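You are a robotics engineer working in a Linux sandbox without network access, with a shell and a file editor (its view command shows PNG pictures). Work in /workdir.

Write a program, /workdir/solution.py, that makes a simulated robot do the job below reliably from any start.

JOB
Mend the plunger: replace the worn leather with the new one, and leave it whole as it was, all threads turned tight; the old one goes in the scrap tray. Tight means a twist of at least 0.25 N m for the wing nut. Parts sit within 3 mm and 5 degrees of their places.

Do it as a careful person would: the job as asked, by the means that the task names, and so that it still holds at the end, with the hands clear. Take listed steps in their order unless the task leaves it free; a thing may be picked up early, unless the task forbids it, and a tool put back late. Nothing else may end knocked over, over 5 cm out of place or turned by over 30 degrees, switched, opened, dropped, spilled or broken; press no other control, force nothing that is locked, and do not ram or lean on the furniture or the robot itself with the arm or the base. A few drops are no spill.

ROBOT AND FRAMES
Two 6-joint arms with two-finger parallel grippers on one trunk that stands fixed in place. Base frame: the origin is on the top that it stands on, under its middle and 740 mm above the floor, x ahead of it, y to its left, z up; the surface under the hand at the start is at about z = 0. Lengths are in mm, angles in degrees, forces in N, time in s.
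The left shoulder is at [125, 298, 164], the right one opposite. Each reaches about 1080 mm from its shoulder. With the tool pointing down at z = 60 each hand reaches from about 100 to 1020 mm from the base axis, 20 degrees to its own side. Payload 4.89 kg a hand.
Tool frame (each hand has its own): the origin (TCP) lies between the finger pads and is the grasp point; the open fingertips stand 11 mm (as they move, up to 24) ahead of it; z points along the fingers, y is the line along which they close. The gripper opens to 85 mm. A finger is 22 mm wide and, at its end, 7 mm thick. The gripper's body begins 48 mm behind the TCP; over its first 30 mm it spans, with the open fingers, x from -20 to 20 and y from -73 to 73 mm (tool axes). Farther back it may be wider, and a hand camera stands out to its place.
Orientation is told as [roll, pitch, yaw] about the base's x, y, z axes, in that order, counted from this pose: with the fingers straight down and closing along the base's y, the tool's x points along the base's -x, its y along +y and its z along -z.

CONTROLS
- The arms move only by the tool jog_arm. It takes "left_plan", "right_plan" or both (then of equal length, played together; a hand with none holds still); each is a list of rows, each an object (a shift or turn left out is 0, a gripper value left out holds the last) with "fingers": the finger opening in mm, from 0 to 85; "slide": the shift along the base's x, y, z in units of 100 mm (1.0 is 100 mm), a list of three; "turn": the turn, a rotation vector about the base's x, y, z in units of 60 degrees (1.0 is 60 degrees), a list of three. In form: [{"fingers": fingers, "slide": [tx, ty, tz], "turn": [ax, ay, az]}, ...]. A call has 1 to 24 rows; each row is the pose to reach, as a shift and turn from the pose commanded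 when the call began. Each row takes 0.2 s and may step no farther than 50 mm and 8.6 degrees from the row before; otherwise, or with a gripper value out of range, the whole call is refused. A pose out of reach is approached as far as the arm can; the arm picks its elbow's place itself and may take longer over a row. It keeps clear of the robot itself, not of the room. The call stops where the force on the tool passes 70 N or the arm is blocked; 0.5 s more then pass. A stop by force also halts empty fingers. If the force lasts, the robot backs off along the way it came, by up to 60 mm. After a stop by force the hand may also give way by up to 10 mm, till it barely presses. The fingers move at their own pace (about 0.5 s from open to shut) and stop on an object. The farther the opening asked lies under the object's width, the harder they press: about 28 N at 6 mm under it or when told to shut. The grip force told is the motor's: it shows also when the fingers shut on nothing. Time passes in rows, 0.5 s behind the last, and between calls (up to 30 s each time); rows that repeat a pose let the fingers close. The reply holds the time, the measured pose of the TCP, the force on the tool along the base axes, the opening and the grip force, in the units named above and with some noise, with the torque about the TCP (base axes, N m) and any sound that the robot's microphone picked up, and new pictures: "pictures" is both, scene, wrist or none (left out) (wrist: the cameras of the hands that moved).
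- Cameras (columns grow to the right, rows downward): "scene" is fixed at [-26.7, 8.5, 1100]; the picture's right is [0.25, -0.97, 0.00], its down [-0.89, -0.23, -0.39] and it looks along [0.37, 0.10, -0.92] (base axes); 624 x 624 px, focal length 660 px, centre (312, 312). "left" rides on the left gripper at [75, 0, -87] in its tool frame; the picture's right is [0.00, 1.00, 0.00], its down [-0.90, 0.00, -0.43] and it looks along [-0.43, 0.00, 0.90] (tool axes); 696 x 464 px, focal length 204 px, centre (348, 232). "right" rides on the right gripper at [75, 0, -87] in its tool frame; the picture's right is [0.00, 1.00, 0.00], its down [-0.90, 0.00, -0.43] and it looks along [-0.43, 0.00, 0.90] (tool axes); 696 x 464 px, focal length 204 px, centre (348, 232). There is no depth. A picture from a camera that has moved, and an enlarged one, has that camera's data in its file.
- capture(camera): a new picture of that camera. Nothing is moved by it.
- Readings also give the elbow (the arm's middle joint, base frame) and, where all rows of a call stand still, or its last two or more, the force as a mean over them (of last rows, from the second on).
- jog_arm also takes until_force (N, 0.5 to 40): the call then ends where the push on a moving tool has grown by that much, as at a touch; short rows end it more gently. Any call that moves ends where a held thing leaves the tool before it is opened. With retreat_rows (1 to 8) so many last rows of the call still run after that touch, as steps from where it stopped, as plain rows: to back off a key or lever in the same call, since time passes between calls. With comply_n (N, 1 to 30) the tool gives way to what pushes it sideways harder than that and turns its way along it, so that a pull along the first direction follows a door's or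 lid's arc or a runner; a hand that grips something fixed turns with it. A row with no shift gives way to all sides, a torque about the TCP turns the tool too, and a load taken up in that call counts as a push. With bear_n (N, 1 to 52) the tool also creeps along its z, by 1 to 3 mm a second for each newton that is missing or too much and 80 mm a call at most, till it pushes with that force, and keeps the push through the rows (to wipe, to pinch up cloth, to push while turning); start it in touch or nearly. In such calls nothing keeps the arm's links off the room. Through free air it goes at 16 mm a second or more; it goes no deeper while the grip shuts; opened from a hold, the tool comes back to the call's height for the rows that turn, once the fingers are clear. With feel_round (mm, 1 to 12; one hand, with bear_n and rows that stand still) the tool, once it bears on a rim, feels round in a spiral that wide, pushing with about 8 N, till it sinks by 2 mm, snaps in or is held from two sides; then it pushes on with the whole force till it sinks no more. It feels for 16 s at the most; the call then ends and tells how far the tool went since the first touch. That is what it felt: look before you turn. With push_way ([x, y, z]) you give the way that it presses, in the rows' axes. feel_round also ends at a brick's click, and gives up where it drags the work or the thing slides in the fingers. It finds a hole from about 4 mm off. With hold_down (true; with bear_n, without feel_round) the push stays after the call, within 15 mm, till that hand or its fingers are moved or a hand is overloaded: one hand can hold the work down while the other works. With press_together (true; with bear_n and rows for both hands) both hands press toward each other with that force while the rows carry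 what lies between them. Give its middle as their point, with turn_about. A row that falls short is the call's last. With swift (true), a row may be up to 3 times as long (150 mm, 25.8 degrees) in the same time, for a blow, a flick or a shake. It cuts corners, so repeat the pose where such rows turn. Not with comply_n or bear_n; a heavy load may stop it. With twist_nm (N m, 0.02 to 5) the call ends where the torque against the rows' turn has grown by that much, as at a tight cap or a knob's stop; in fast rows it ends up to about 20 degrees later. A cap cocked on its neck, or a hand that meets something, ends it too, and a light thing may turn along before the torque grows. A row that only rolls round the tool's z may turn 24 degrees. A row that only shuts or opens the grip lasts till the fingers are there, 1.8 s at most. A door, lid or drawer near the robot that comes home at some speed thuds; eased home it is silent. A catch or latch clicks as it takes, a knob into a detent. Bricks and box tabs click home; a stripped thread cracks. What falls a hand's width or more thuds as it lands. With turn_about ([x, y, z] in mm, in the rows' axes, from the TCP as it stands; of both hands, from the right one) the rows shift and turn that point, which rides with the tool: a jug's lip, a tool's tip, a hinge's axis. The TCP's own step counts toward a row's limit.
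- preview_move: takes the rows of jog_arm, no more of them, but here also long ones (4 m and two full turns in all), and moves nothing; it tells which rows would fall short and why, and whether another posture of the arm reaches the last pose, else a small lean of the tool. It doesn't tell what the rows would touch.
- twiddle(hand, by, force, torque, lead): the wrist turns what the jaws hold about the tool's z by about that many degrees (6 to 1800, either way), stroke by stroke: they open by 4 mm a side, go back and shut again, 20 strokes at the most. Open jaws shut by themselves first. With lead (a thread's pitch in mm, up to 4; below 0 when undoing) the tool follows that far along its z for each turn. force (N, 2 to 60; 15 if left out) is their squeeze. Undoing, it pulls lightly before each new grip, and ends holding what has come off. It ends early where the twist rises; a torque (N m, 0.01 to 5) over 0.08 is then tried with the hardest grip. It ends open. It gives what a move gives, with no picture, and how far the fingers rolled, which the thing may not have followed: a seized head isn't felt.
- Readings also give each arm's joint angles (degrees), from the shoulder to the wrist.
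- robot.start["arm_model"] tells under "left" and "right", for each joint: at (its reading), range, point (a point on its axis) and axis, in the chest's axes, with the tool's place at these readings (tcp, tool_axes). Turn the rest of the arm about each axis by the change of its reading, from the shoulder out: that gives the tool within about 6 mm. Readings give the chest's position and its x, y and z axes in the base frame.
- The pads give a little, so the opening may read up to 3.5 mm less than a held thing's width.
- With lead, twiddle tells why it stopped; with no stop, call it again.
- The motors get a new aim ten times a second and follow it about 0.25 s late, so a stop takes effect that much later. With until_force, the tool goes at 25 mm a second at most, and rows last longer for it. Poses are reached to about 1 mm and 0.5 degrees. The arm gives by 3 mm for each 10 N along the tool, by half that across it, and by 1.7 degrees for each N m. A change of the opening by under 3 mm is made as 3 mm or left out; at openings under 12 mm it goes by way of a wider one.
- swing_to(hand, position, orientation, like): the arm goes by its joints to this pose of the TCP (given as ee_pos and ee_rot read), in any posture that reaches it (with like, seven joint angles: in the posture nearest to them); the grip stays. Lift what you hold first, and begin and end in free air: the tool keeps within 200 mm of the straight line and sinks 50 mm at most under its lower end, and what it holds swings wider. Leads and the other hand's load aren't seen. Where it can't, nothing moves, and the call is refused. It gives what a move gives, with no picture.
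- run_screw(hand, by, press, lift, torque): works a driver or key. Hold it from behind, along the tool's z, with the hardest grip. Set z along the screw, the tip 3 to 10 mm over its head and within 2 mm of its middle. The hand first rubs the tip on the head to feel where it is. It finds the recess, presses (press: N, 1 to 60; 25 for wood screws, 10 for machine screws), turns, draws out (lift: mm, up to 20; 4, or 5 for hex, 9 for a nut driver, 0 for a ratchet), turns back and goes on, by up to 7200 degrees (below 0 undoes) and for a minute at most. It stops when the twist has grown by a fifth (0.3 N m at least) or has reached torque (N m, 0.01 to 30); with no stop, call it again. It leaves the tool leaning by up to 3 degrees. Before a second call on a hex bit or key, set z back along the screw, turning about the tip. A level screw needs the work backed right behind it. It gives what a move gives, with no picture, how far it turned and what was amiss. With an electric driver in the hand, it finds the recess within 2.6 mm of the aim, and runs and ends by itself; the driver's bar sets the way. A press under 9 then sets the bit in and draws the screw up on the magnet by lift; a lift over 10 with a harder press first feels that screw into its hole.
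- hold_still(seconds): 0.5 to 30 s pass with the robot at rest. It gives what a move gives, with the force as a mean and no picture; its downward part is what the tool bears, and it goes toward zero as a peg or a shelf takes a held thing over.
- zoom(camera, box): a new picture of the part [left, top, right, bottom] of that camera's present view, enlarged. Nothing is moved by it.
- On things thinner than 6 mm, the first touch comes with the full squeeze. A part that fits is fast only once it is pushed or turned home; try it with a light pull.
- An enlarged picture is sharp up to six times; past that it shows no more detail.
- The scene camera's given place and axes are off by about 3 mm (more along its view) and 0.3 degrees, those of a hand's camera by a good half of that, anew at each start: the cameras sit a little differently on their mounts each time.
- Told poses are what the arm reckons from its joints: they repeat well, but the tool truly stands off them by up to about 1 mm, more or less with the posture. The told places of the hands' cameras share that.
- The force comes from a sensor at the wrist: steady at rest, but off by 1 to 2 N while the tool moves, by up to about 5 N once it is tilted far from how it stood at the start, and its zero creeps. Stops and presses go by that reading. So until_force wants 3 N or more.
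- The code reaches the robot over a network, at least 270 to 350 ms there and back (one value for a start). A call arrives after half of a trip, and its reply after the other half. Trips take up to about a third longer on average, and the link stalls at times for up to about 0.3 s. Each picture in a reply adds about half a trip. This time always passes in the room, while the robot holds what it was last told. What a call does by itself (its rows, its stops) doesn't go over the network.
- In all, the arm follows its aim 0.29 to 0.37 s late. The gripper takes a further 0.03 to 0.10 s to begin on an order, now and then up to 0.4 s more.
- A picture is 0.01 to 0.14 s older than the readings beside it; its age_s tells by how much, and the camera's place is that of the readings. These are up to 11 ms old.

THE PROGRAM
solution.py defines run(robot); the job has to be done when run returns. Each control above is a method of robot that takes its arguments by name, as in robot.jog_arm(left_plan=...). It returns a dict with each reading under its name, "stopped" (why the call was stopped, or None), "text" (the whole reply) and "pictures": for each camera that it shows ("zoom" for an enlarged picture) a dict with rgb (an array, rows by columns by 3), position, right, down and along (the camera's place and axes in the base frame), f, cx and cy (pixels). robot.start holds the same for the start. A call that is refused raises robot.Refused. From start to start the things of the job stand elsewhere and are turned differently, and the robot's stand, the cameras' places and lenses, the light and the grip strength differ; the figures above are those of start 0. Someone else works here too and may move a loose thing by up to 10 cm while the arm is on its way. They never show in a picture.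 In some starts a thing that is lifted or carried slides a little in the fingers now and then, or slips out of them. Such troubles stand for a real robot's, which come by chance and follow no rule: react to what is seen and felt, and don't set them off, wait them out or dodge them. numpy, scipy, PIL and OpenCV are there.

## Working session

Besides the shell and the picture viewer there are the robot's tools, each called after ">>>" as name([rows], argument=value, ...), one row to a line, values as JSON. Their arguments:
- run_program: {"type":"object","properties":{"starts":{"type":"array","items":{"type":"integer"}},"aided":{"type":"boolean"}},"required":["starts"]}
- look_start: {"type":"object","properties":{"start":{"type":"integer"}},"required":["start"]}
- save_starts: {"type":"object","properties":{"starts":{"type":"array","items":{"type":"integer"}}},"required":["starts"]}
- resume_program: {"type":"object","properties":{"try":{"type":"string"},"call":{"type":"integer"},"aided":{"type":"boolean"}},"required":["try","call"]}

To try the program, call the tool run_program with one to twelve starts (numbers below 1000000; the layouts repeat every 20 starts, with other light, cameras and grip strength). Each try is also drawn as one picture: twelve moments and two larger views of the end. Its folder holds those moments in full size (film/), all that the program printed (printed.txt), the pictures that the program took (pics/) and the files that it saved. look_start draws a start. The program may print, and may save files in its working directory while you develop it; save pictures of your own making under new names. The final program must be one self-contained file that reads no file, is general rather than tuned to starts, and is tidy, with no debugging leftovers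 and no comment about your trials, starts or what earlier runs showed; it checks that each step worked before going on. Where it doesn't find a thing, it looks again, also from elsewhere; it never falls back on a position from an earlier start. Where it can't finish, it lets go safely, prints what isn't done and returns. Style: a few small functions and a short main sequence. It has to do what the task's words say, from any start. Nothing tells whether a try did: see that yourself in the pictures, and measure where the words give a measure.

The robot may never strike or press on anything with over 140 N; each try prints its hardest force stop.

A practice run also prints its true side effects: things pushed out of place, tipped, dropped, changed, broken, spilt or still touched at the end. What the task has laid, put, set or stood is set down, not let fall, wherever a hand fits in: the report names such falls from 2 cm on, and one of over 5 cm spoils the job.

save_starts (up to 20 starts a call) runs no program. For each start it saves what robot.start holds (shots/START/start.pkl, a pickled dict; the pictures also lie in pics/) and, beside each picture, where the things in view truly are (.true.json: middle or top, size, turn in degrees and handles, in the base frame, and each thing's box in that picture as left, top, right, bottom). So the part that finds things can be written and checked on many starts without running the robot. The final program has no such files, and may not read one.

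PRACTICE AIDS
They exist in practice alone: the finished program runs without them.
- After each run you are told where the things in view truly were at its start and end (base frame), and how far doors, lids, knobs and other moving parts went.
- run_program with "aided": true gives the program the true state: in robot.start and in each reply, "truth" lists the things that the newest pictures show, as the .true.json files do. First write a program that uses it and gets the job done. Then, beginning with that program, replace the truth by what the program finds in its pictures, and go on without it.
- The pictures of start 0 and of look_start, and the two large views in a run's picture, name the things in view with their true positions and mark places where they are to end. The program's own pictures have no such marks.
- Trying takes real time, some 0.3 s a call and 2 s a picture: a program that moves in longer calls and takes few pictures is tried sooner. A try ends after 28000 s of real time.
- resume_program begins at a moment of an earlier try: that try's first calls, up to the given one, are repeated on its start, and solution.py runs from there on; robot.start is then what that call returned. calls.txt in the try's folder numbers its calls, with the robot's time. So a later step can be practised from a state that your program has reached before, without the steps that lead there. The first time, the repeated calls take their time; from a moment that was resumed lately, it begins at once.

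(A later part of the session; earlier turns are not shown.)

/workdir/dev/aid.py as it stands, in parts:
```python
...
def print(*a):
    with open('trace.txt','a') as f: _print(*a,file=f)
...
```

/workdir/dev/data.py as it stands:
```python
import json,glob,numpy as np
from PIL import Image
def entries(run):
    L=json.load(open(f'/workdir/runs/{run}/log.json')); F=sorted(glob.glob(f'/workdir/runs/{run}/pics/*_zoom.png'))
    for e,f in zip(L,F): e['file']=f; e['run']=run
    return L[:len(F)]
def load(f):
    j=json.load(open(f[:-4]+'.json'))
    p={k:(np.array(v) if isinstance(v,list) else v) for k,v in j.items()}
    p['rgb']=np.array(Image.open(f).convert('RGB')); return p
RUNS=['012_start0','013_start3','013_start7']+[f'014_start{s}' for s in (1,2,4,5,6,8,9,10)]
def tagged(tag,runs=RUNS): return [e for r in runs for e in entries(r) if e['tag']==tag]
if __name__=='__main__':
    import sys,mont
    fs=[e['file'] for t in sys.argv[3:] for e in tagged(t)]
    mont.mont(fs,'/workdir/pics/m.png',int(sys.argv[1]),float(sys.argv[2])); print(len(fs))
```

View /workdir/pics/m.png

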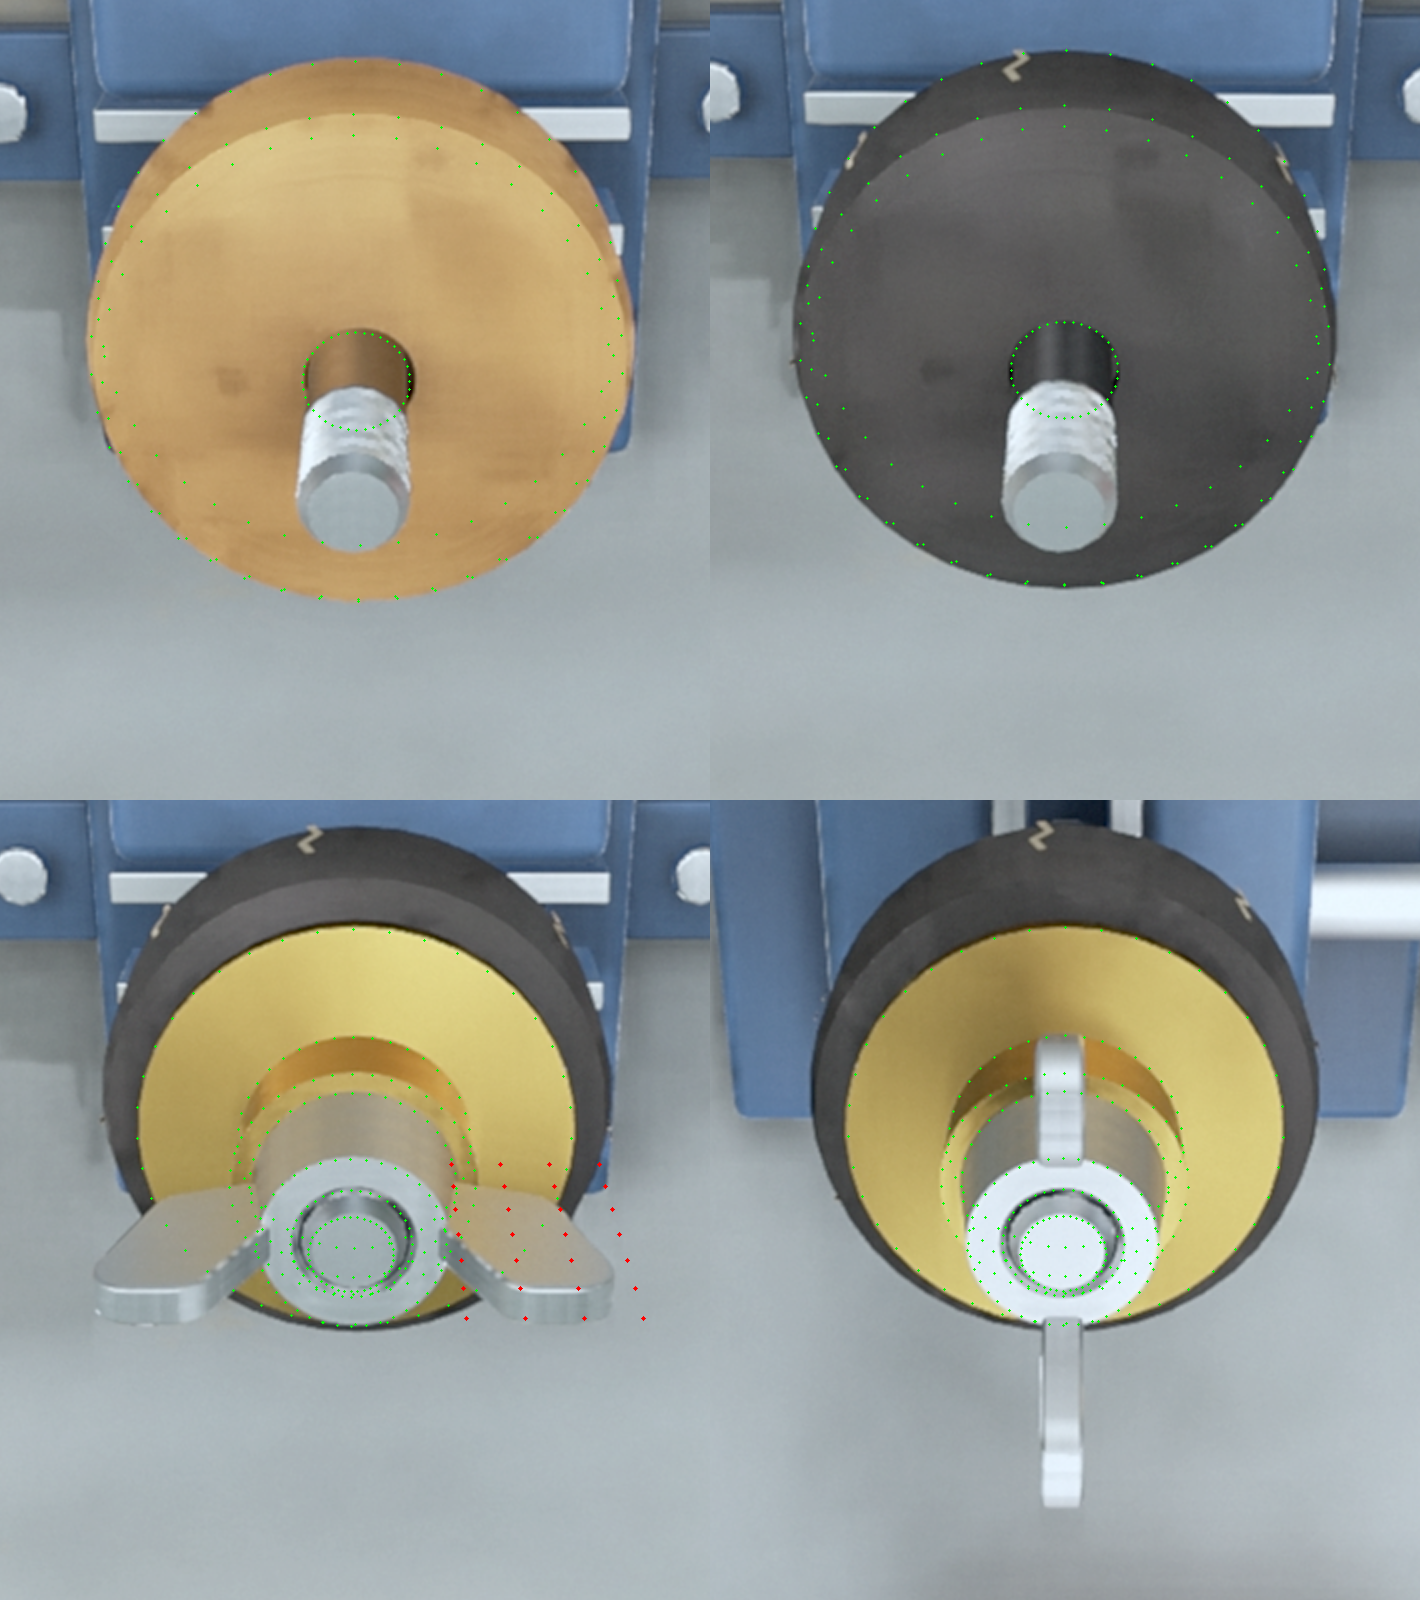

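```bash
cd /workdir/dev && cat > vis.py <<'E'
"""Mend the plunger.

The right hand unscrews the wing nut, lifts off the follower plate, lays the worn leather in the
scrap tray, and then puts on the new leather, the plate and the nut, and turns the nut tight.
Things are found by fitting their outlines to the pictures of the hand camera.

A pose is [x, y, z, yaw, lean] in mm and degrees; a part's pose is that of the middle of its underside.
"""
from collections import namedtuple
from itertools import product

import cv2
import numpy as np
from scipy.spatial.transform import Rotation

UP = np.array([0.0, 0.0, 1.0])
FINGERS_DOWN = np.diag([-1.0, 1.0, -1.0])


def turn(pose):
    return Rotation.from_euler("ZY", np.asarray(pose)[..., 3:], degrees=True)


def pose_at(place, z, yaw=0.0, lean=0.0):
    return np.array([place[0], place[1], z, yaw, lean], float)


def grid(reach, step):
    """All offsets within +-reach, a step apart."""
    axes = [np.arange(-n, n + 1) * s for n, s in zip(np.ceil(np.divide(reach, step)), step)]
    return np.stack(np.meshgrid(*axes, indexing="ij"), -1).reshape(-1, len(axes))


# ---------------------------------------------------------------- the parts

def ring(radius, z, wall=False):
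    """Samples of a round edge: point, tangent, and the normal of the face that shows the edge."""
    angle = np.radians(np.arange(0, 360, 10))
    out = np.stack([np.cos(angle), np.sin(angle), 0 * angle], 1)
    return np.stack([radius * out + z * UP, np.cross(UP, out), out if wall else UP + 0 * out], 1)


def outline(corners, normal, count):
    """Samples, as for a ring, of the straight edges through these corners."""
    corners = np.array(corners, float)
    return np.array([[a + (b - a) * (k + 0.5) / count, (b - a) / np.linalg.norm(b - a), normal]
                     for a, b in zip(corners, corners[1:]) for k in range(count)])


def wings():
    profile = [(10, 4), (17.5, 6), (23.5, 18), (23, 23), (15, 23.5), (8.7, 12.5)]
    edges = []
    for face, side in product((-1, 1), repeat=2):
        corners = [(1.8 * face, r * side, z) for r, z in profile]
        edges += [outline(corners[:4], (face, 0, 0), 4), outline(corners[3:], UP, 5)]
    return np.vstack(edges)


def raised(edges, z):
    return edges + [z * UP, 0 * UP, 0 * UP]


CUP = np.vstack([ring(29, 0, True), ring(27.5, 15.3), ring(5.75, 17.5)])
FLANGE = np.vstack([ring(23.5, 3), ring(12.5, 5, True), ring(12.5, 15), ring(6.75, 15)])
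HUB = np.vstack([ring(10.5, 0, True), ring(9, 12), ring(6, 12)])
RIM = outline([(55, 65, 28), (-55, 65, 28), (-55, -65, 28), (55, -65, 28), (55, 65, 28)], UP, 20)

# edges: its outline; face: points that show its colour; seat: its height on the plunger
Thing = namedtuple("Thing", "name edges face colour radius seat")
NUT = Thing("wing nut", np.vstack([HUB, wings()]), ring(7.5, 12)[:, 0], "grey", 24, 126)
PLATE = Thing("follower plate", FLANGE, ring(19, 4)[:, 0], "brass", 24, 111)
WORN = Thing("worn leather", CUP, ring(25.5, 16)[:, 0], "black", 29, 94)
NEW = Thing("new leather", CUP, ring(25.5, 16)[:, 0], "tan", 29, 94)
TRAY = Thing("scrap tray", RIM, ring(45, 10)[:, 0], "red", 85, 0)
HEAD = Thing("plunger", np.vstack([raised(CUP[:72], -17), FLANGE[:72], raised(HUB, 15)]), PLATE.face, "brass", 29, 111)

# hue, saturation and value (the table's is 1): lowest and highest
COLOURS = {"grey": ((0, 0, 0.4), (360, 0.3, 9)), "brass": ((35, 0.45, 0.4), (60, 1, 9)),
           "black": ((0, 0, 0), (360, 0.6, 0.7)), "tan": ((15, 0.4, 0.4), (36, 1, 9)),
           "red": ((-20, 0.5, 0.3), (14, 1, 9))}


class View:
    """A picture of the hand camera, made ready for fitting outlines."""

    def __init__(self, picture, shift, grey):
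        self.eye = picture["position"] + shift
        self.axes = np.array([picture[key] for key in ("right", "down", "along")])
        self.f, self.centre = picture["f"], np.array([picture["cx"], picture["cy"]]) - 0.5
        rgb = (picture["rgb"] / grey).astype(np.float32)
        self.hsv = cv2.cvtColor(cv2.GaussianBlur(rgb, (0, 0), 1.5), cv2.COLOR_RGB2HSV)
        smooth = cv2.GaussianBlur(np.sqrt(rgb), (0, 0), 1)
        gx, gy = cv2.Sobel(smooth, -1, 1, 0), cv2.Sobel(smooth, -1, 0, 1)
        self.contrast = (gx * gx + gy * gy).sum(2)
        scale = cv2.GaussianBlur(self.contrast, (0, 0), 2.5) + 0.5 * self.contrast + 0.006
        self.edges = np.dstack([(gy * gy - gx * gx).sum(2), (-2 * gx * gy).sum(2)]) / scale[..., None]

    def pixels(self, points):
        seen = (points - self.eye) @ self.axes.T
        return (self.centre + self.f * seen[..., :2] / np.maximum(seen[..., 2:], 1)).astype(np.float32)

    def colour_share(self, thing, poses):
        """How much of the thing's top has its colour, for each pose."""
        low, high = np.array(COLOURS[thing.colour])
        hsv = np.dstack([(self.hsv[..., 0] - low[0]) % 360 + low[0], self.hsv[..., 1:]])
        mask = ((hsv >= low) & (hsv <= high)).all(2).astype(np.float32)
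        points = thing.face[::3] @ turn(poses).inv().as_matrix() + poses[:, None, :3]
        return cv2.remap(mask, self.pixels(points), None, cv2.INTER_NEAREST).mean(1)

    def match(self, edges, poses, blur):
        """How well the picture's edges follow these, blurred by so many mm, for each pose."""
        size = self.f / np.linalg.norm(poses[0, :3] - self.eye)
        image = cv2.GaussianBlur(self.edges, (0, 0), max(blur * size, 0.1))
        scores = []
        for chunk in np.array_split(poses, len(poses) // 1000 + 1):
            points, tangents, normals = edges.swapaxes(0, 1)[:, None] @ turn(chunk).inv().as_matrix()
            points += chunk[:, None, :3]
            shown = ((self.eye - points) * normals).sum(2) > 0
            at = self.pixels(points)
            dx, dy = np.moveaxis(self.pixels(points + 0.5 * tangents) - at, 2, 0)
            found = cv2.remap(image, at, None, cv2.INTER_LINEAR)
            along = (found[..., 0] * (dx * dx - dy * dy) + found[..., 1] * 2 * dx * dy) / (dx * dx + dy * dy + 1e-6)
            scores.append((along * shown).sum(1) / np.maximum(shown.sum(1), 1))
        return np.concatenate(scores)

    def fit(self, thing, guess, reach):
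        """The best pose within reach of the guess (reach counts along the guess's own axes), and its score."""
        step = np.array([1, 1, 1, 5, 5]) * thing.radius / 20
        free = np.array(reach) > 0
        offsets = grid(reach, step)
        for _ in range(6):
            poses = guess + np.hstack([turn(guess * [0, 0, 0, 1, 0]).apply(offsets[:, :3]), offsets[:, 3:]])
            scores = self.match(thing.edges, poses, 0.5 * step[0])
            step = step / 2
            best = offsets[np.argsort(-scores)[:8]]
            offsets = np.unique((best[:, None] + grid(free * step, step)).reshape(-1, 5).round(4), axis=0)
        return poses[scores.argmax()], scores.max()
E
cat > t1.py <<'E'
from vis import *
from data import *
import pickle,time,sys
np.set_printoptions(precision=1,suppress=True,linewidth=200)
C=pickle.load(open('cal.pkl','rb'))
TH={t.name:t for t in (NUT,PLATE,WORN,NEW)}; HALF={'wing nut':12,'follower plate':7.5,'worn leather':9,'new leather':9}
GREY={r:np.median(load(tagged('survey',[r])[0]['file'])['rgb'][:250,150:550].reshape(-1,3),0) for r in RUNS}
def view(e):
    R=Rotation.from_euler('xyz',e['rot'],degrees=True).as_matrix()@FINGERS_DOWN
    return View(load(e['file']),R@C[e['run']][2:5],GREY[e['run']])
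def true(e,n):
    t=e['truth'][n]; c0=tagged('plunger',[e['run']])[0]['truth']['wing nut']['centre']
    d=np.r_[C[e['run']][:2]-c0[:2],0]
    return np.r_[np.array(t['centre'])+d-[0,0,HALF[n]],(t['yaw']+180)%180-90 if n=='wing nut' else 0,0]
if __name__=='__main__':
    print({r:GREY[r] for r in RUNS})
    for n,th in TH.items():
      for tag in [f'near {n}',f'laid {n}',f'high {n}',f'held {n} lifted',f'held {n} at stud']+{'wing nut':['plunger','loosened','done'],'follower plate':['plate on stud','plate on new','done'],'worn leather':['worn on stud','plunger'],'new leather':['new on stud','done']}[n]:
        R=[];H=[];t0=time.time()
        for e in tagged(tag):
            if n not in e['truth']: continue
            v=view(e); g=true(e,n); 
            if tag.startswith('held'):
                g[3]=e['rot'][2]; p,s=v.fit(th,g,(6,1,6,0,10))
            else: p,s=v.fit(th,g+[3,-2,0,0,0],(6,6,0,90*(th is NUT),0))
            d=p-g; d[3]=(d[3]+90)%180-90
            R.append([*d,s*100,100*v.colour_share(th,p[None])[0]])
            pts=th.face@turn(p).inv().as_matrix()+p[:3]
            H.append(np.median(cv2.remap(v.hsv,v.pixels(pts)[None],None,0)[0],0)*[1,100,100])
        if R:
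            R=np.array(R);H=np.array(H); print(tag.ljust(28),len(R),'mean',R[:,:5].mean(0),'max',abs(R[:,:5]).max(0),'score',R[:,5].min().round(),R[:,5].max().round(),'col',R[:,6].min().round(),'hsv',H.min(0).round(),H.max(0).round(),f'{(time.time()-t0)/len(R):.1f}s')
E
time python t1.py
```

```text
{'012_start0': array([133., 145., 149.]), '013_start3': array([169., 168., 165.]), '013_start7': array([141., 147., 156.]), '014_start1': array([146., 155., 165.]), '014_start2': array([146., 147., 147.]), '014_start4': array([149., 148., 151.]), '014_start5': array([145., 142., 139.]), '014_start6': array([139., 143., 150.]), '014_start8': array([144., 143., 140.]), '014_start9': array([148., 159., 165.]), '014_start10': array([130., 137., 139.])}
near wing nut                8 mean [-0.4  0.   0.   0.   0. ] max [1.  0.4 0.  0.4 0. ] score 63.0 73.0 col 100.0 hsv [156.   2.  81.] [191.   6. 108.] 0.2s
laid wing nut                11 mean [-0.4  0.   0.   0.1  0. ] max [1.2 0.3 0.  0.8 0. ] score 62.0 76.0 col 100.0 hsv [79.  1. 97.] [222.   5. 123.] 0.2s
high wing nut                8 mean [-0.3  0.   0.  -0.   0. ] max [1.1 0.7 0.  0.8 0. ] score 55.0 66.0 col 100.0 hsv [ 22.   1. 100.] [299.   3. 116.] 0.2s
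held wing nut lifted         19 mean [ 0.2  0.1 -1.4  0.   1.4] max [1.2 0.8 2.2 0.  3. ] score 46.0 66.0 col 100.0 hsv [166.   6.  65.] [184.   8.  87.] 0.2s
held wing nut at stud        8 mean [-0.6  0.  -1.9  0.   0.7] max [3.  0.7 4.6 0.  3.2] score 43.0 70.0 col 100.0 hsv [194.   1.  72.] [317.   9. 124.] 0.2s
plunger                      44 mean [-0.  -0.   0.  -0.1  0. ] max [0.3 0.5 0.  1.1 0. ] score 62.0 83.0 col 100.0 hsv [ 6.  1. 85.] [356.   9. 164.] 0.2s
loosened                     11 mean [ 0.4 -0.   0.   0.   0. ] max [0.6 0.4 0.  1.1 0. ] score 74.0 80.0 col 100.0 hsv [  9.   1. 129.] [283.   5. 160.] 0.2s
done                         8 mean [-0.5 -0.4  0.  -0.2  0. ] max [0.7 0.6 0.  0.4 0. ] score 60.0 70.0 col 100.0 hsv [43.  1. 87.] [342.   7. 137.] 0.2s
near follower plate          10 mean [-0.8 -0.8  0.   0.   0. ] max [4.2 9.2 0.  0.  0. ] score 0.0 97.0 col 0.0 hsv [0. 0. 0.] [41. 69. 92.] 0.1s
laid follower plate          11 mean [-0.4  0.1  0.   0.   0. ] max [0.6 0.7 0.  0.  0. ] score 87.0 100.0 col 92.0 hsv [39. 66. 78.] [ 40.  69. 107.] 0.1s
high follower plate          10 mean [-0.2  0.   0.   0.   0. ] max [0.6 0.8 0.  0.  0. ] score 89.0 99.0 col 83.0 hsv [ 39.  62. 105.] [ 41.  67. 130.] 0.1s
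held follower plate lifted   20 mean [ 0.1  0.1 -0.3  0.   0.4] max [2.3 0.6 7.2 0.  5.1] score 15.0 87.0 col 17.0 hsv [0. 0. 0.] [42. 68. 65.] 0.2s
held follower plate at stud  8 mean [ 0.   0.  -0.8  0.   0. ] max [0.6 0.3 1.5 0.  0.4] score 70.0 83.0 col 58.0 hsv [36. 64. 54.] [41. 68. 67.] 0.2s
plate on stud                11 mean [-0.3 -0.   0.   0.   0. ] max [0.5 0.3 0.  0.  0. ] score 64.0 81.0 col 92.0 hsv [39. 66. 85.] [41. 68. 99.] 0.1s
plate on new                 8 mean [-0.2  0.3  0.   0.   0. ] max [0.7 0.5 0.  0.  0. ] score 65.0 76.0 col 92.0 hsv [39. 66. 85.] [ 41.  68. 100.] 0.1s
done                         8 mean [-0.1  0.   0.   0.   0. ] max [0.5 0.3 0.  0.  0. ] score 43.0 49.0 col 75.0 hsv [40. 56. 88.] [ 44.  67. 130.] 0.1s
laid worn leather            9 mean [-0.4 -0.   0.   0.   0. ] max [0.9 0.5 0.  0.  0. ] score 89.0 100.0 col 100.0 hsv [11.  8. 28.] [18. 14. 34.] 0.1s
held worn leather lifted     20 mean [-0.1 -0.  -0.2  0.  -2.1] max [ 8.7  2.9  8.7  0.  21.5] score 0.0 86.0 col 0.0 hsv [0. 0. 0.] [58. 13. 73.] 0.1s
worn on stud                 11 mean [-0.2 -0.5  0.   0.   0. ] max [1.3 5.  0.  0.  0. ] score 3.0 76.0 col 0.0 hsv [0. 0. 0.] [20. 12. 39.] 0.1s
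plunger                      44 mean [-0. -0.  0.  0.  0.] max [0.3 0.4 0.  0.  0. ] score 34.0 54.0 col 67.0 hsv [14.  7. 24.] [33. 13. 47.] 0.1s
near new leather             9 mean [-0.3  0.   0.   0.   0. ] max [0.7 0.8 0.  0.  0. ] score 92.0 102.0 col 100.0 hsv [28. 63. 81.] [ 30.  66. 108.] 0.1s
high new leather             9 mean [-0.3 -0.   0.   0.   0. ] max [0.7 0.8 0.  0.  0. ] score 93.0 107.0 col 92.0 hsv [ 29.  57. 107.] [ 33.  62. 134.] 0.1s
held new leather lifted      9 mean [ 4.3  0.5 -5.1  0.  -3.8] max [8.5 2.5 8.5 0.  5.4] score 59.0 82.0 col 75.0 hsv [28. 63. 59.] [ 30.  66. 101.] 0.2s
held new leather at stud     9 mean [ 4.6  0.6 -5.7  0.  -4. ] max [8.1 2.9 8.5 0.  5.4] score 61.0 80.0 col 75.0 hsv [28. 64. 60.] [30. 66. 94.] 0.2s
new on stud                  9 mean [-0.1  0.1  0.   0.   0. ] max [0.7 0.4 0.  0.  0. ] score 72.0 81.0 col 92.0 hsv [ 29.  60. 113.] [ 32.  65. 136.] 0.1s
done                         8 mean [-0.   0.1  0.   0.   0. ] max [0.7 0.6 0.  0.  0. ] score 48.0 55.0 col 67.0 hsv [29. 61. 96.] [ 32.  64. 118.] 0.1s
real	0m49.360s
user	0m44.048s
sys	0m1.646s
```

```bash
cd /workdir/dev && cat > t2.py <<'E'
from t1 import *
from scipy.optimize import minimize
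ims=[]
for e in tagged('held new leather at stud'):
    v=view(e); g=true(e,'new leather'); g[3]=e['rot'][2] if abs(e['rot'][0])+abs(e['rot'][1])<3 else Rotation.from_euler('xyz',e['rot'],degrees=True).as_euler('ZYX',degrees=True)[0]
    c0=tagged('plunger',[e['run']])[0]['truth']['wing nut']['centre']; g[:2]-=C[e['run']][:2]-c0[:2]
    best=None
    for sx in (1,1.025,1.05):
      for sy in (.88,.91,.94,.97):
        th=NEW._replace(edges=CUP*[sx,sy,1]); p,s=v.fit(th,g,(3,1,3,0,0))
        if best is None or s>best[0]: best=(s,sx,sy,p-g,p,th)
    print(e['run'],'gap',e['gap'],'tilt',e['truth']['new leather']['tilt'],round(best[0],2),best[1:4])
    s,sx,sy,_,p,th=best
    im=load(e['file'])['rgb'].copy()
    for u in v.pixels(th.edges[:,0]@turn(p).inv().as_matrix()+p[:3]): cv2.circle(im,tuple(int(k) for k in u+.5),1,(0,255,0),-1)
    ims.append(im[50:400,170:520])
Image.fromarray(np.hstack(ims[:4])).save('/workdir/pics/m.png')
E
python t2.py
```

```text
012_start0 gap 51.9 tilt 0 0.87 (1, 0.91, array([-0.5, -0.4,  0.8,  0. ,  0. ]))
013_start3 gap 53.2 tilt 0 0.89 (1, 0.91, array([-0.5,  1.9,  0.1,  0. ,  0. ]))
013_start7 gap 52.7 tilt 0 0.82 (1, 0.91, array([ 0.9, -1.9, -0.2,  0. ,  0. ]))
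014_start1 gap 54.0 tilt 0 0.84 (1, 0.94, array([-1.6,  1.2, -0.1,  0. ,  0. ]))
014_start4 gap 54.9 tilt 0 0.78 (1.025, 0.97, array([ 3. ,  0.9, -2.4,  0. ,  0. ]))
014_start5 gap 55.5 tilt 0 0.9 (1.025, 0.97, array([-0.4,  0. , -2.3,  0. ,  0. ]))
014_start6 gap 54.8 tilt 0 0.85 (1.025, 0.97, array([ 1.9,  1.2, -2.2,  0. ,  0. ]))
014_start8 gap 54.8 tilt 0 0.83 (1.025, 0.97, array([ 2.2, -0. , -2.3,  0. ,  0. ]))
014_start9 gap 54.5 tilt 0 0.86 (1, 0.94, array([-1.1,  2. , -0.3,  0. ,  0. ]))
```

View /workdir/pics/m.png

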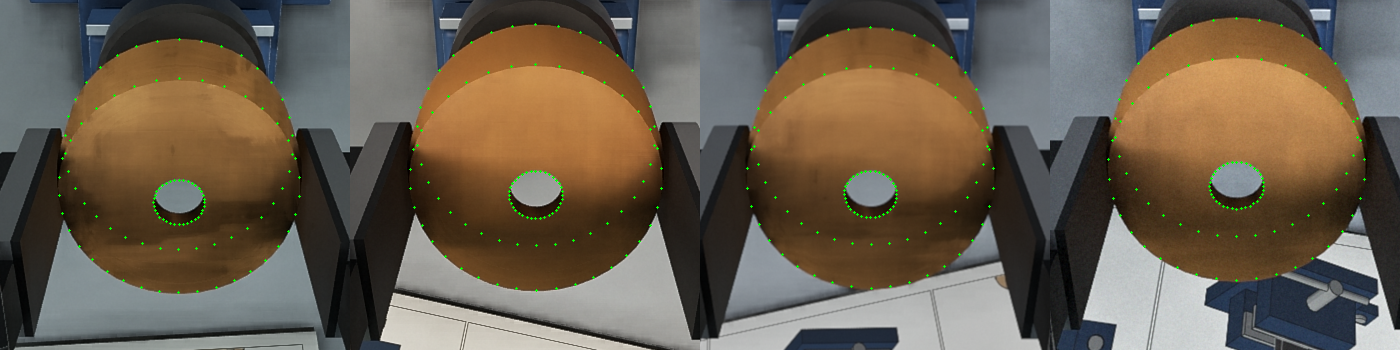

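```bash
cd /workdir/dev && cat > t3.py <<'E'
from t1 import *
np.set_printoptions(precision=2)
from scipy.optimize import minimize
def wing(t,profile):
    edges=[]
    for face, side in product((-1, 1), repeat=2):
        corners = [(t * face, r * side, z) for r, z in profile]
        edges += [outline(corners[:4], (face, 0, 0), 4), outline(corners[3:], UP, 5)]
    return np.vstack(edges)
def nut(q): return np.vstack([ring(q[0],q[1],True),ring(q[2],q[3]),ring(q[4],q[3]),wing(q[5],q[6:].reshape(-1,2))])
def plate(q): return np.vstack([ring(q[0],q[1]),ring(q[2],q[3],True),ring(q[2],q[4]),ring(q[5],q[4])])
def cup(q): return np.vstack([ring(q[0],q[1],True),ring(q[2],q[3]),ring(q[4],q[5])])
def opt(mk,q,th,tags):
    D=[]
    for tag in tags:
        for e in tagged(tag)[::2 if tag=='plunger' else 1][:9]:
            if th.name not in e['truth']: continue
            v=view(e); g=true(e,th.name); g[2]=th.seat if g[2]>50 else (4 if th is WORN else 0)
            p,s=v.fit(th,g,(1,1,0,3*(th is NUT),0))
            if s>.4: 
                v.edges=cv2.GaussianBlur(v.edges,(0,0),.7); D.append((v,p))
    def sc(E):
        tot=0
        for v,p in D:
            pts,t,n=E.swapaxes(0,1)@turn(p).inv().as_matrix(); pts=pts+p[:3]; sh=((v.eye-pts)*n).sum(1)>0
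            at=v.pixels(pts); dx,dy=(v.pixels(pts+.5*t)-at).T; f=cv2.remap(v.edges,at[None],None,1)[0]
            tot+=((f[:,0]*(dx*dx-dy*dy)+f[:,1]*2*dx*dy)/(dx*dx+dy*dy+1e-6))[sh].mean()
        return tot/len(D)
    q=np.array(q,float); b=sc(mk(q)); print('start',b,len(D))
    for st in (.6,.3,.3,.15,.07):
        for i in range(len(q)):
            for sg in (1,-1):
                while True:
                    r=q.copy(); r[i]+=sg*st; s=sc(mk(r))
                    if s>b+1e-4: q,b=r,s
                    else: break
    print(th.name,b,q)
opt(nut,[10.5,0,9,12,6,1.8,10,4,17.5,6,23.5,18,23,23,15,23.5,8.7,12.5],NUT,['plunger','near wing nut','laid wing nut','done'])
opt(plate,[23.5,3,12.5,5,15,6.75],PLATE,['plate on stud','near follower plate','plate on new'])
opt(cup,[29,0,27.5,15.3,5.75,17.5],NEW,['new on stud','near new leather'])
E
time python t3.py
```

```text
start 0.621507 34
wing nut 0.670303 [10.5   0.    9.07 11.93  5.92  1.87 13.39  4.14 18.71  6.   22.9  17.55 23.15 23.15 14.55 23.65  8.92 13.25]
start 0.68812454 25
follower plate 0.69709635 [23.5   2.85 12.5   5.15 14.93  6.67]
start 0.7854818 18
new leather 0.815972 [29.    0.   27.5  15.6   5.68 17.13]
real	0m8.033s
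user	0m7.291s
sys	0m0.624s
```

```bash
cd /workdir && grep -h -o 'stopped in row.*' runs/00[2-9]*/printed.txt runs/010*/printed.txt runs/014*/trace.txt | sed 's/row [0-9]*/row N/' | cut -c1-260 | sort | uniq -c | sort -rn | head -12; grep -A14 'pull' runs/014_start6/trace.txt | sed -n '17,100p' | cut -c1-150 | head -22; tail -n 22 runs/014_start6/trace.txt | cut -c1-170
```

```text
     27 stopped in row N (right hand): the force on the tool changed by as much as was asked; the commanded pose now 
     24 stopped in row N (right hand): the force on the tool changed by as much as was asked; the commanded pose now l
      6 stopped in row N (right hand): the torque grew by the amount asked; the commanded pose is now the measured on
      4 stopped in row N (right hand): the torque grew by the amount asked; the commanded pose is now the measured one
      2 stopped in row N (right hand): the force on the tool changed
      1 stopped in row N (right hand): the torque grew by the amount
      1 stopped in row N (right hand): the held thing left the tool; the commanded pose is now the measured one right hand out of reach, approached as far as the arm can: row 3 (row 3: joint 6 at its end (1 is at the shoulder); short by 0.0 mm and 6.0 degrees) stopped
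      1 stopped in row N (right hand): the held thing left the tool; the commanded pose is now the measured one
      1 stopped in row N (right hand): the force on the tool changed by as much as was asked; the commanded pose now lies on the row's line, as far along as the tool got stopped in row 9 (right hand): the force on the tool changed by as much as was asked; the commande
      1 stopped in row N (right hand): the force on the tool changed by as mu
      1 stopped in row N (right hand): the force on the tool change
pull t=304.2 p=[205.4,-98.9,167.7] r=[-0.3,0.1,-0.1] F=[0.1,3.4,0.4] Tz=-0.02 gap=46.4 g=23.7 stopped in row 5 (right hand): the force on the tool cha
move t=305.4 p=[205.4,-99.0,167.5] r=[-0.1,0.1,-0.1] F=[0.2,5.8,1.1] Tz=-0.01 gap=46.4 g=23.8
back t=309.8 p=[205.0,-100.3,166.4] r=[-0.6,0.1,-179.4] F=[0.1,7.1,1.6] Tz=-0.05 gap=46.8 g=24.6
do t=316.0 p=[204.9,-100.3,165.6] r=[-0.2,-0.3,0.8] F=[-0.7,7.5,2.4] Tz=0.04 gap=46.8 g=24.7
back t=320.6 p=[205.1,-100.2,166.2] r=[-0.9,-0.2,-179.6] F=[-0.4,7.0,1.0] Tz=0.03 gap=46.8 g=23.9
do t=325.2 p=[205.3,-100.1,165.0] r=[-0.3,-0.2,0.6] F=[-0.4,6.9,2.3] Tz=0.04 gap=46.8 g=23.9
back t=329.8 p=[205.3,-100.3,164.5] r=[-0.7,-0.2,-179.6] F=[1.0,9.2,-0.4] Tz=0.0 gap=46.8 g=24.7
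do t=335.6 p=[205.0,-100.1,163.8] r=[-0.3,-0.2,0.5] F=[1.1,9.5,-0.5] Tz=0.06 gap=46.8 g=24.7
back t=340.0 p=[205.0,-100.2,164.8] r=[-0.7,-0.1,-179.5] F=[-0.5,7.0,1.2] Tz=-0.05 gap=46.8 g=24.1
do t=346.2 p=[204.9,-99.9,163.7] r=[-0.2,-0.1,0.7] F=[0.2,7.2,1.6] Tz=0.03 gap=46.8 g=23.9
back t=350.8 p=[204.9,-100.1,163.3] r=[-0.8,-0.1,-179.6] F=[-0.3,6.8,1.1] Tz=-0.04 gap=46.8 g=24.0
do t=355.9 p=[205.0,-100.0,162.4] r=[-0.3,-0.2,0.7] F=[0.5,7.9,1.9] Tz=0.06 gap=46.8 g=24.8
back t=360.6 p=[205.0,-100.2,162.8] r=[-0.7,-0.1,-179.5] F=[0.2,6.8,1.1] Tz=-0.02 gap=46.8 g=24.9
do t=366.0 p=[205.1,-100.0,162.0] r=[-0.3,-0.2,0.6] F=[-0.4,8.0,1.8] Tz=0.02 gap=46.8 g=25.4
back t=370.4 p=[205.2,-100.2,161.6] r=[-0.6,-0.2,-179.4] F=[0.2,8.4,1.3] Tz=-0.02 gap=46.8 g=24.6
back t=379.4 p=[204.9,-100.4,161.3] r=[-0.8,0.0,-179.5] F=[-0.4,6.8,1.9] Tz=-0.04 gap=46.8 g=23.7
do t=385.1 p=[204.9,-100.2,160.4] r=[-0.2,-0.3,1.0] F=[0.6,8.5,1.1] Tz=0.05 gap=46.8 g=24.4
back t=389.5 p=[205.0,-100.3,160.1] r=[-0.6,-0.2,-179.6] F=[-0.1,7.5,1.5] Tz=0.01 gap=46.8 g=24.4
do t=394.1 p=[205.1,-100.0,159.0] r=[-0.3,0.0,0.8] F=[0.9,8.5,-0.4] Tz=0.04 gap=46.8 g=24.5
back t=398.5 p=[205.0,-100.1,159.4] r=[-0.6,-0.1,-179.4] F=[-0.1,7.4,1.8] Tz=-0.05 gap=46.8 g=24.5
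do t=403.1 p=[205.1,-100.0,158.6] r=[-0.3,-0.3,0.7] F=[0.0,7.9,0.6] Tz=0.05 gap=46.8 g=24.2
back t=407.6 p=[205.3,-100.0,158.3] r=[-0.7,-0.1,-179.6] F=[-0.1,8.2,-0.1] Tz=-0.05 gap=46.8 g=24.4
do t=414.1 p=[204.9,-100.0,157.4] r=[-0.3,-0.2,0.6] F=[0.7,8.9,-0.3] Tz=0.05 gap=46.8 g=24.0
back t=418.9 p=[204.9,-100.2,157.7] r=[-0.7,-0.1,-179.6] F=[-0.4,7.3,1.5] Tz=0.03 gap=46.8 g=24.2
do t=423.5 p=[205.2,-99.8,156.8] r=[-0.2,-0.4,1.0] F=[-0.4,7.2,1.5] Tz=0.05 gap=46.8 g=23.6
back t=428.4 p=[205.3,-99.9,156.7] r=[-0.6,0.0,-179.4] F=[0.3,7.7,-0.1] Tz=0.19 gap=46.8 g=24.0
do t=430.6 p=[205.0,-102.4,156.1] r=[-0.5,-0.4,135.6] F=[0.3,0.1,-0.2] Tz=-0.01 gap=38.4 g=0.1 stopped in row 5 (right hand): the held thing left the tool; the commanded 
grip60 t=432.0 p=[205.1,-102.2,156.1] r=[0.0,-0.4,135.6] F=[0.1,0.2,-0.4] Tz=0.0 gap=60.4 g=0.1
move t=434.1 p=[205.0,-102.3,156.0] r=[-0.1,-0.5,45.6] F=[0.0,0.1,0.1] Tz=0.0 gap=60.4 g=0.1
move t=435.4 p=[205.1,-100.2,153.9] r=[-0.1,-0.5,45.6] F=[0.4,0.2,0.4] Tz=0.01 gap=60.4 g=0.1
grip8 t=437.3 p=[205.0,-100.2,154.1] r=[0.0,-0.4,46.0] F=[-0.9,-0.4,1.2] Tz=0.11 gap=19.2 g=30.9
snug t=438.6 p=[205.0,-100.1,154.1] r=[0.0,-0.5,45.3] F=[-0.1,-0.1,0.2] Tz=0.09 gap=19.2 g=29.7 stopped in row 3 (right hand): the torque grew by the amount asked; the co
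tighten t=440.3 p=[205.0,-100.1,154.2] r=[0.1,-0.5,43.7] F=[2.0,1.1,-0.3] Tz=0.78 gap=19.2 g=30.7
move t=441.5 p=[205.0,-100.1,154.2] r=[0.0,-0.4,44.7] F=[0.4,-0.3,0.3] Tz=0.12 gap=19.2 g=30.5
grip60 t=443.3 p=[205.0,-100.1,154.2] r=[0.0,-0.4,44.3] F=[0.0,0.0,0.3] Tz=-0.01 gap=60.0 g=0.1
move t=444.5 p=[205.1,-100.2,184.9] r=[0.0,-0.5,44.3] F=[0.1,0.2,-0.4] Tz=-0.02 gap=60.0 g=0.1
move t=446.6 p=[205.2,-100.0,300.1] r=[0.0,-0.5,44.3] F=[-0.1,-0.1,-0.5] Tz=-0.03 gap=60.0 g=0.2
```

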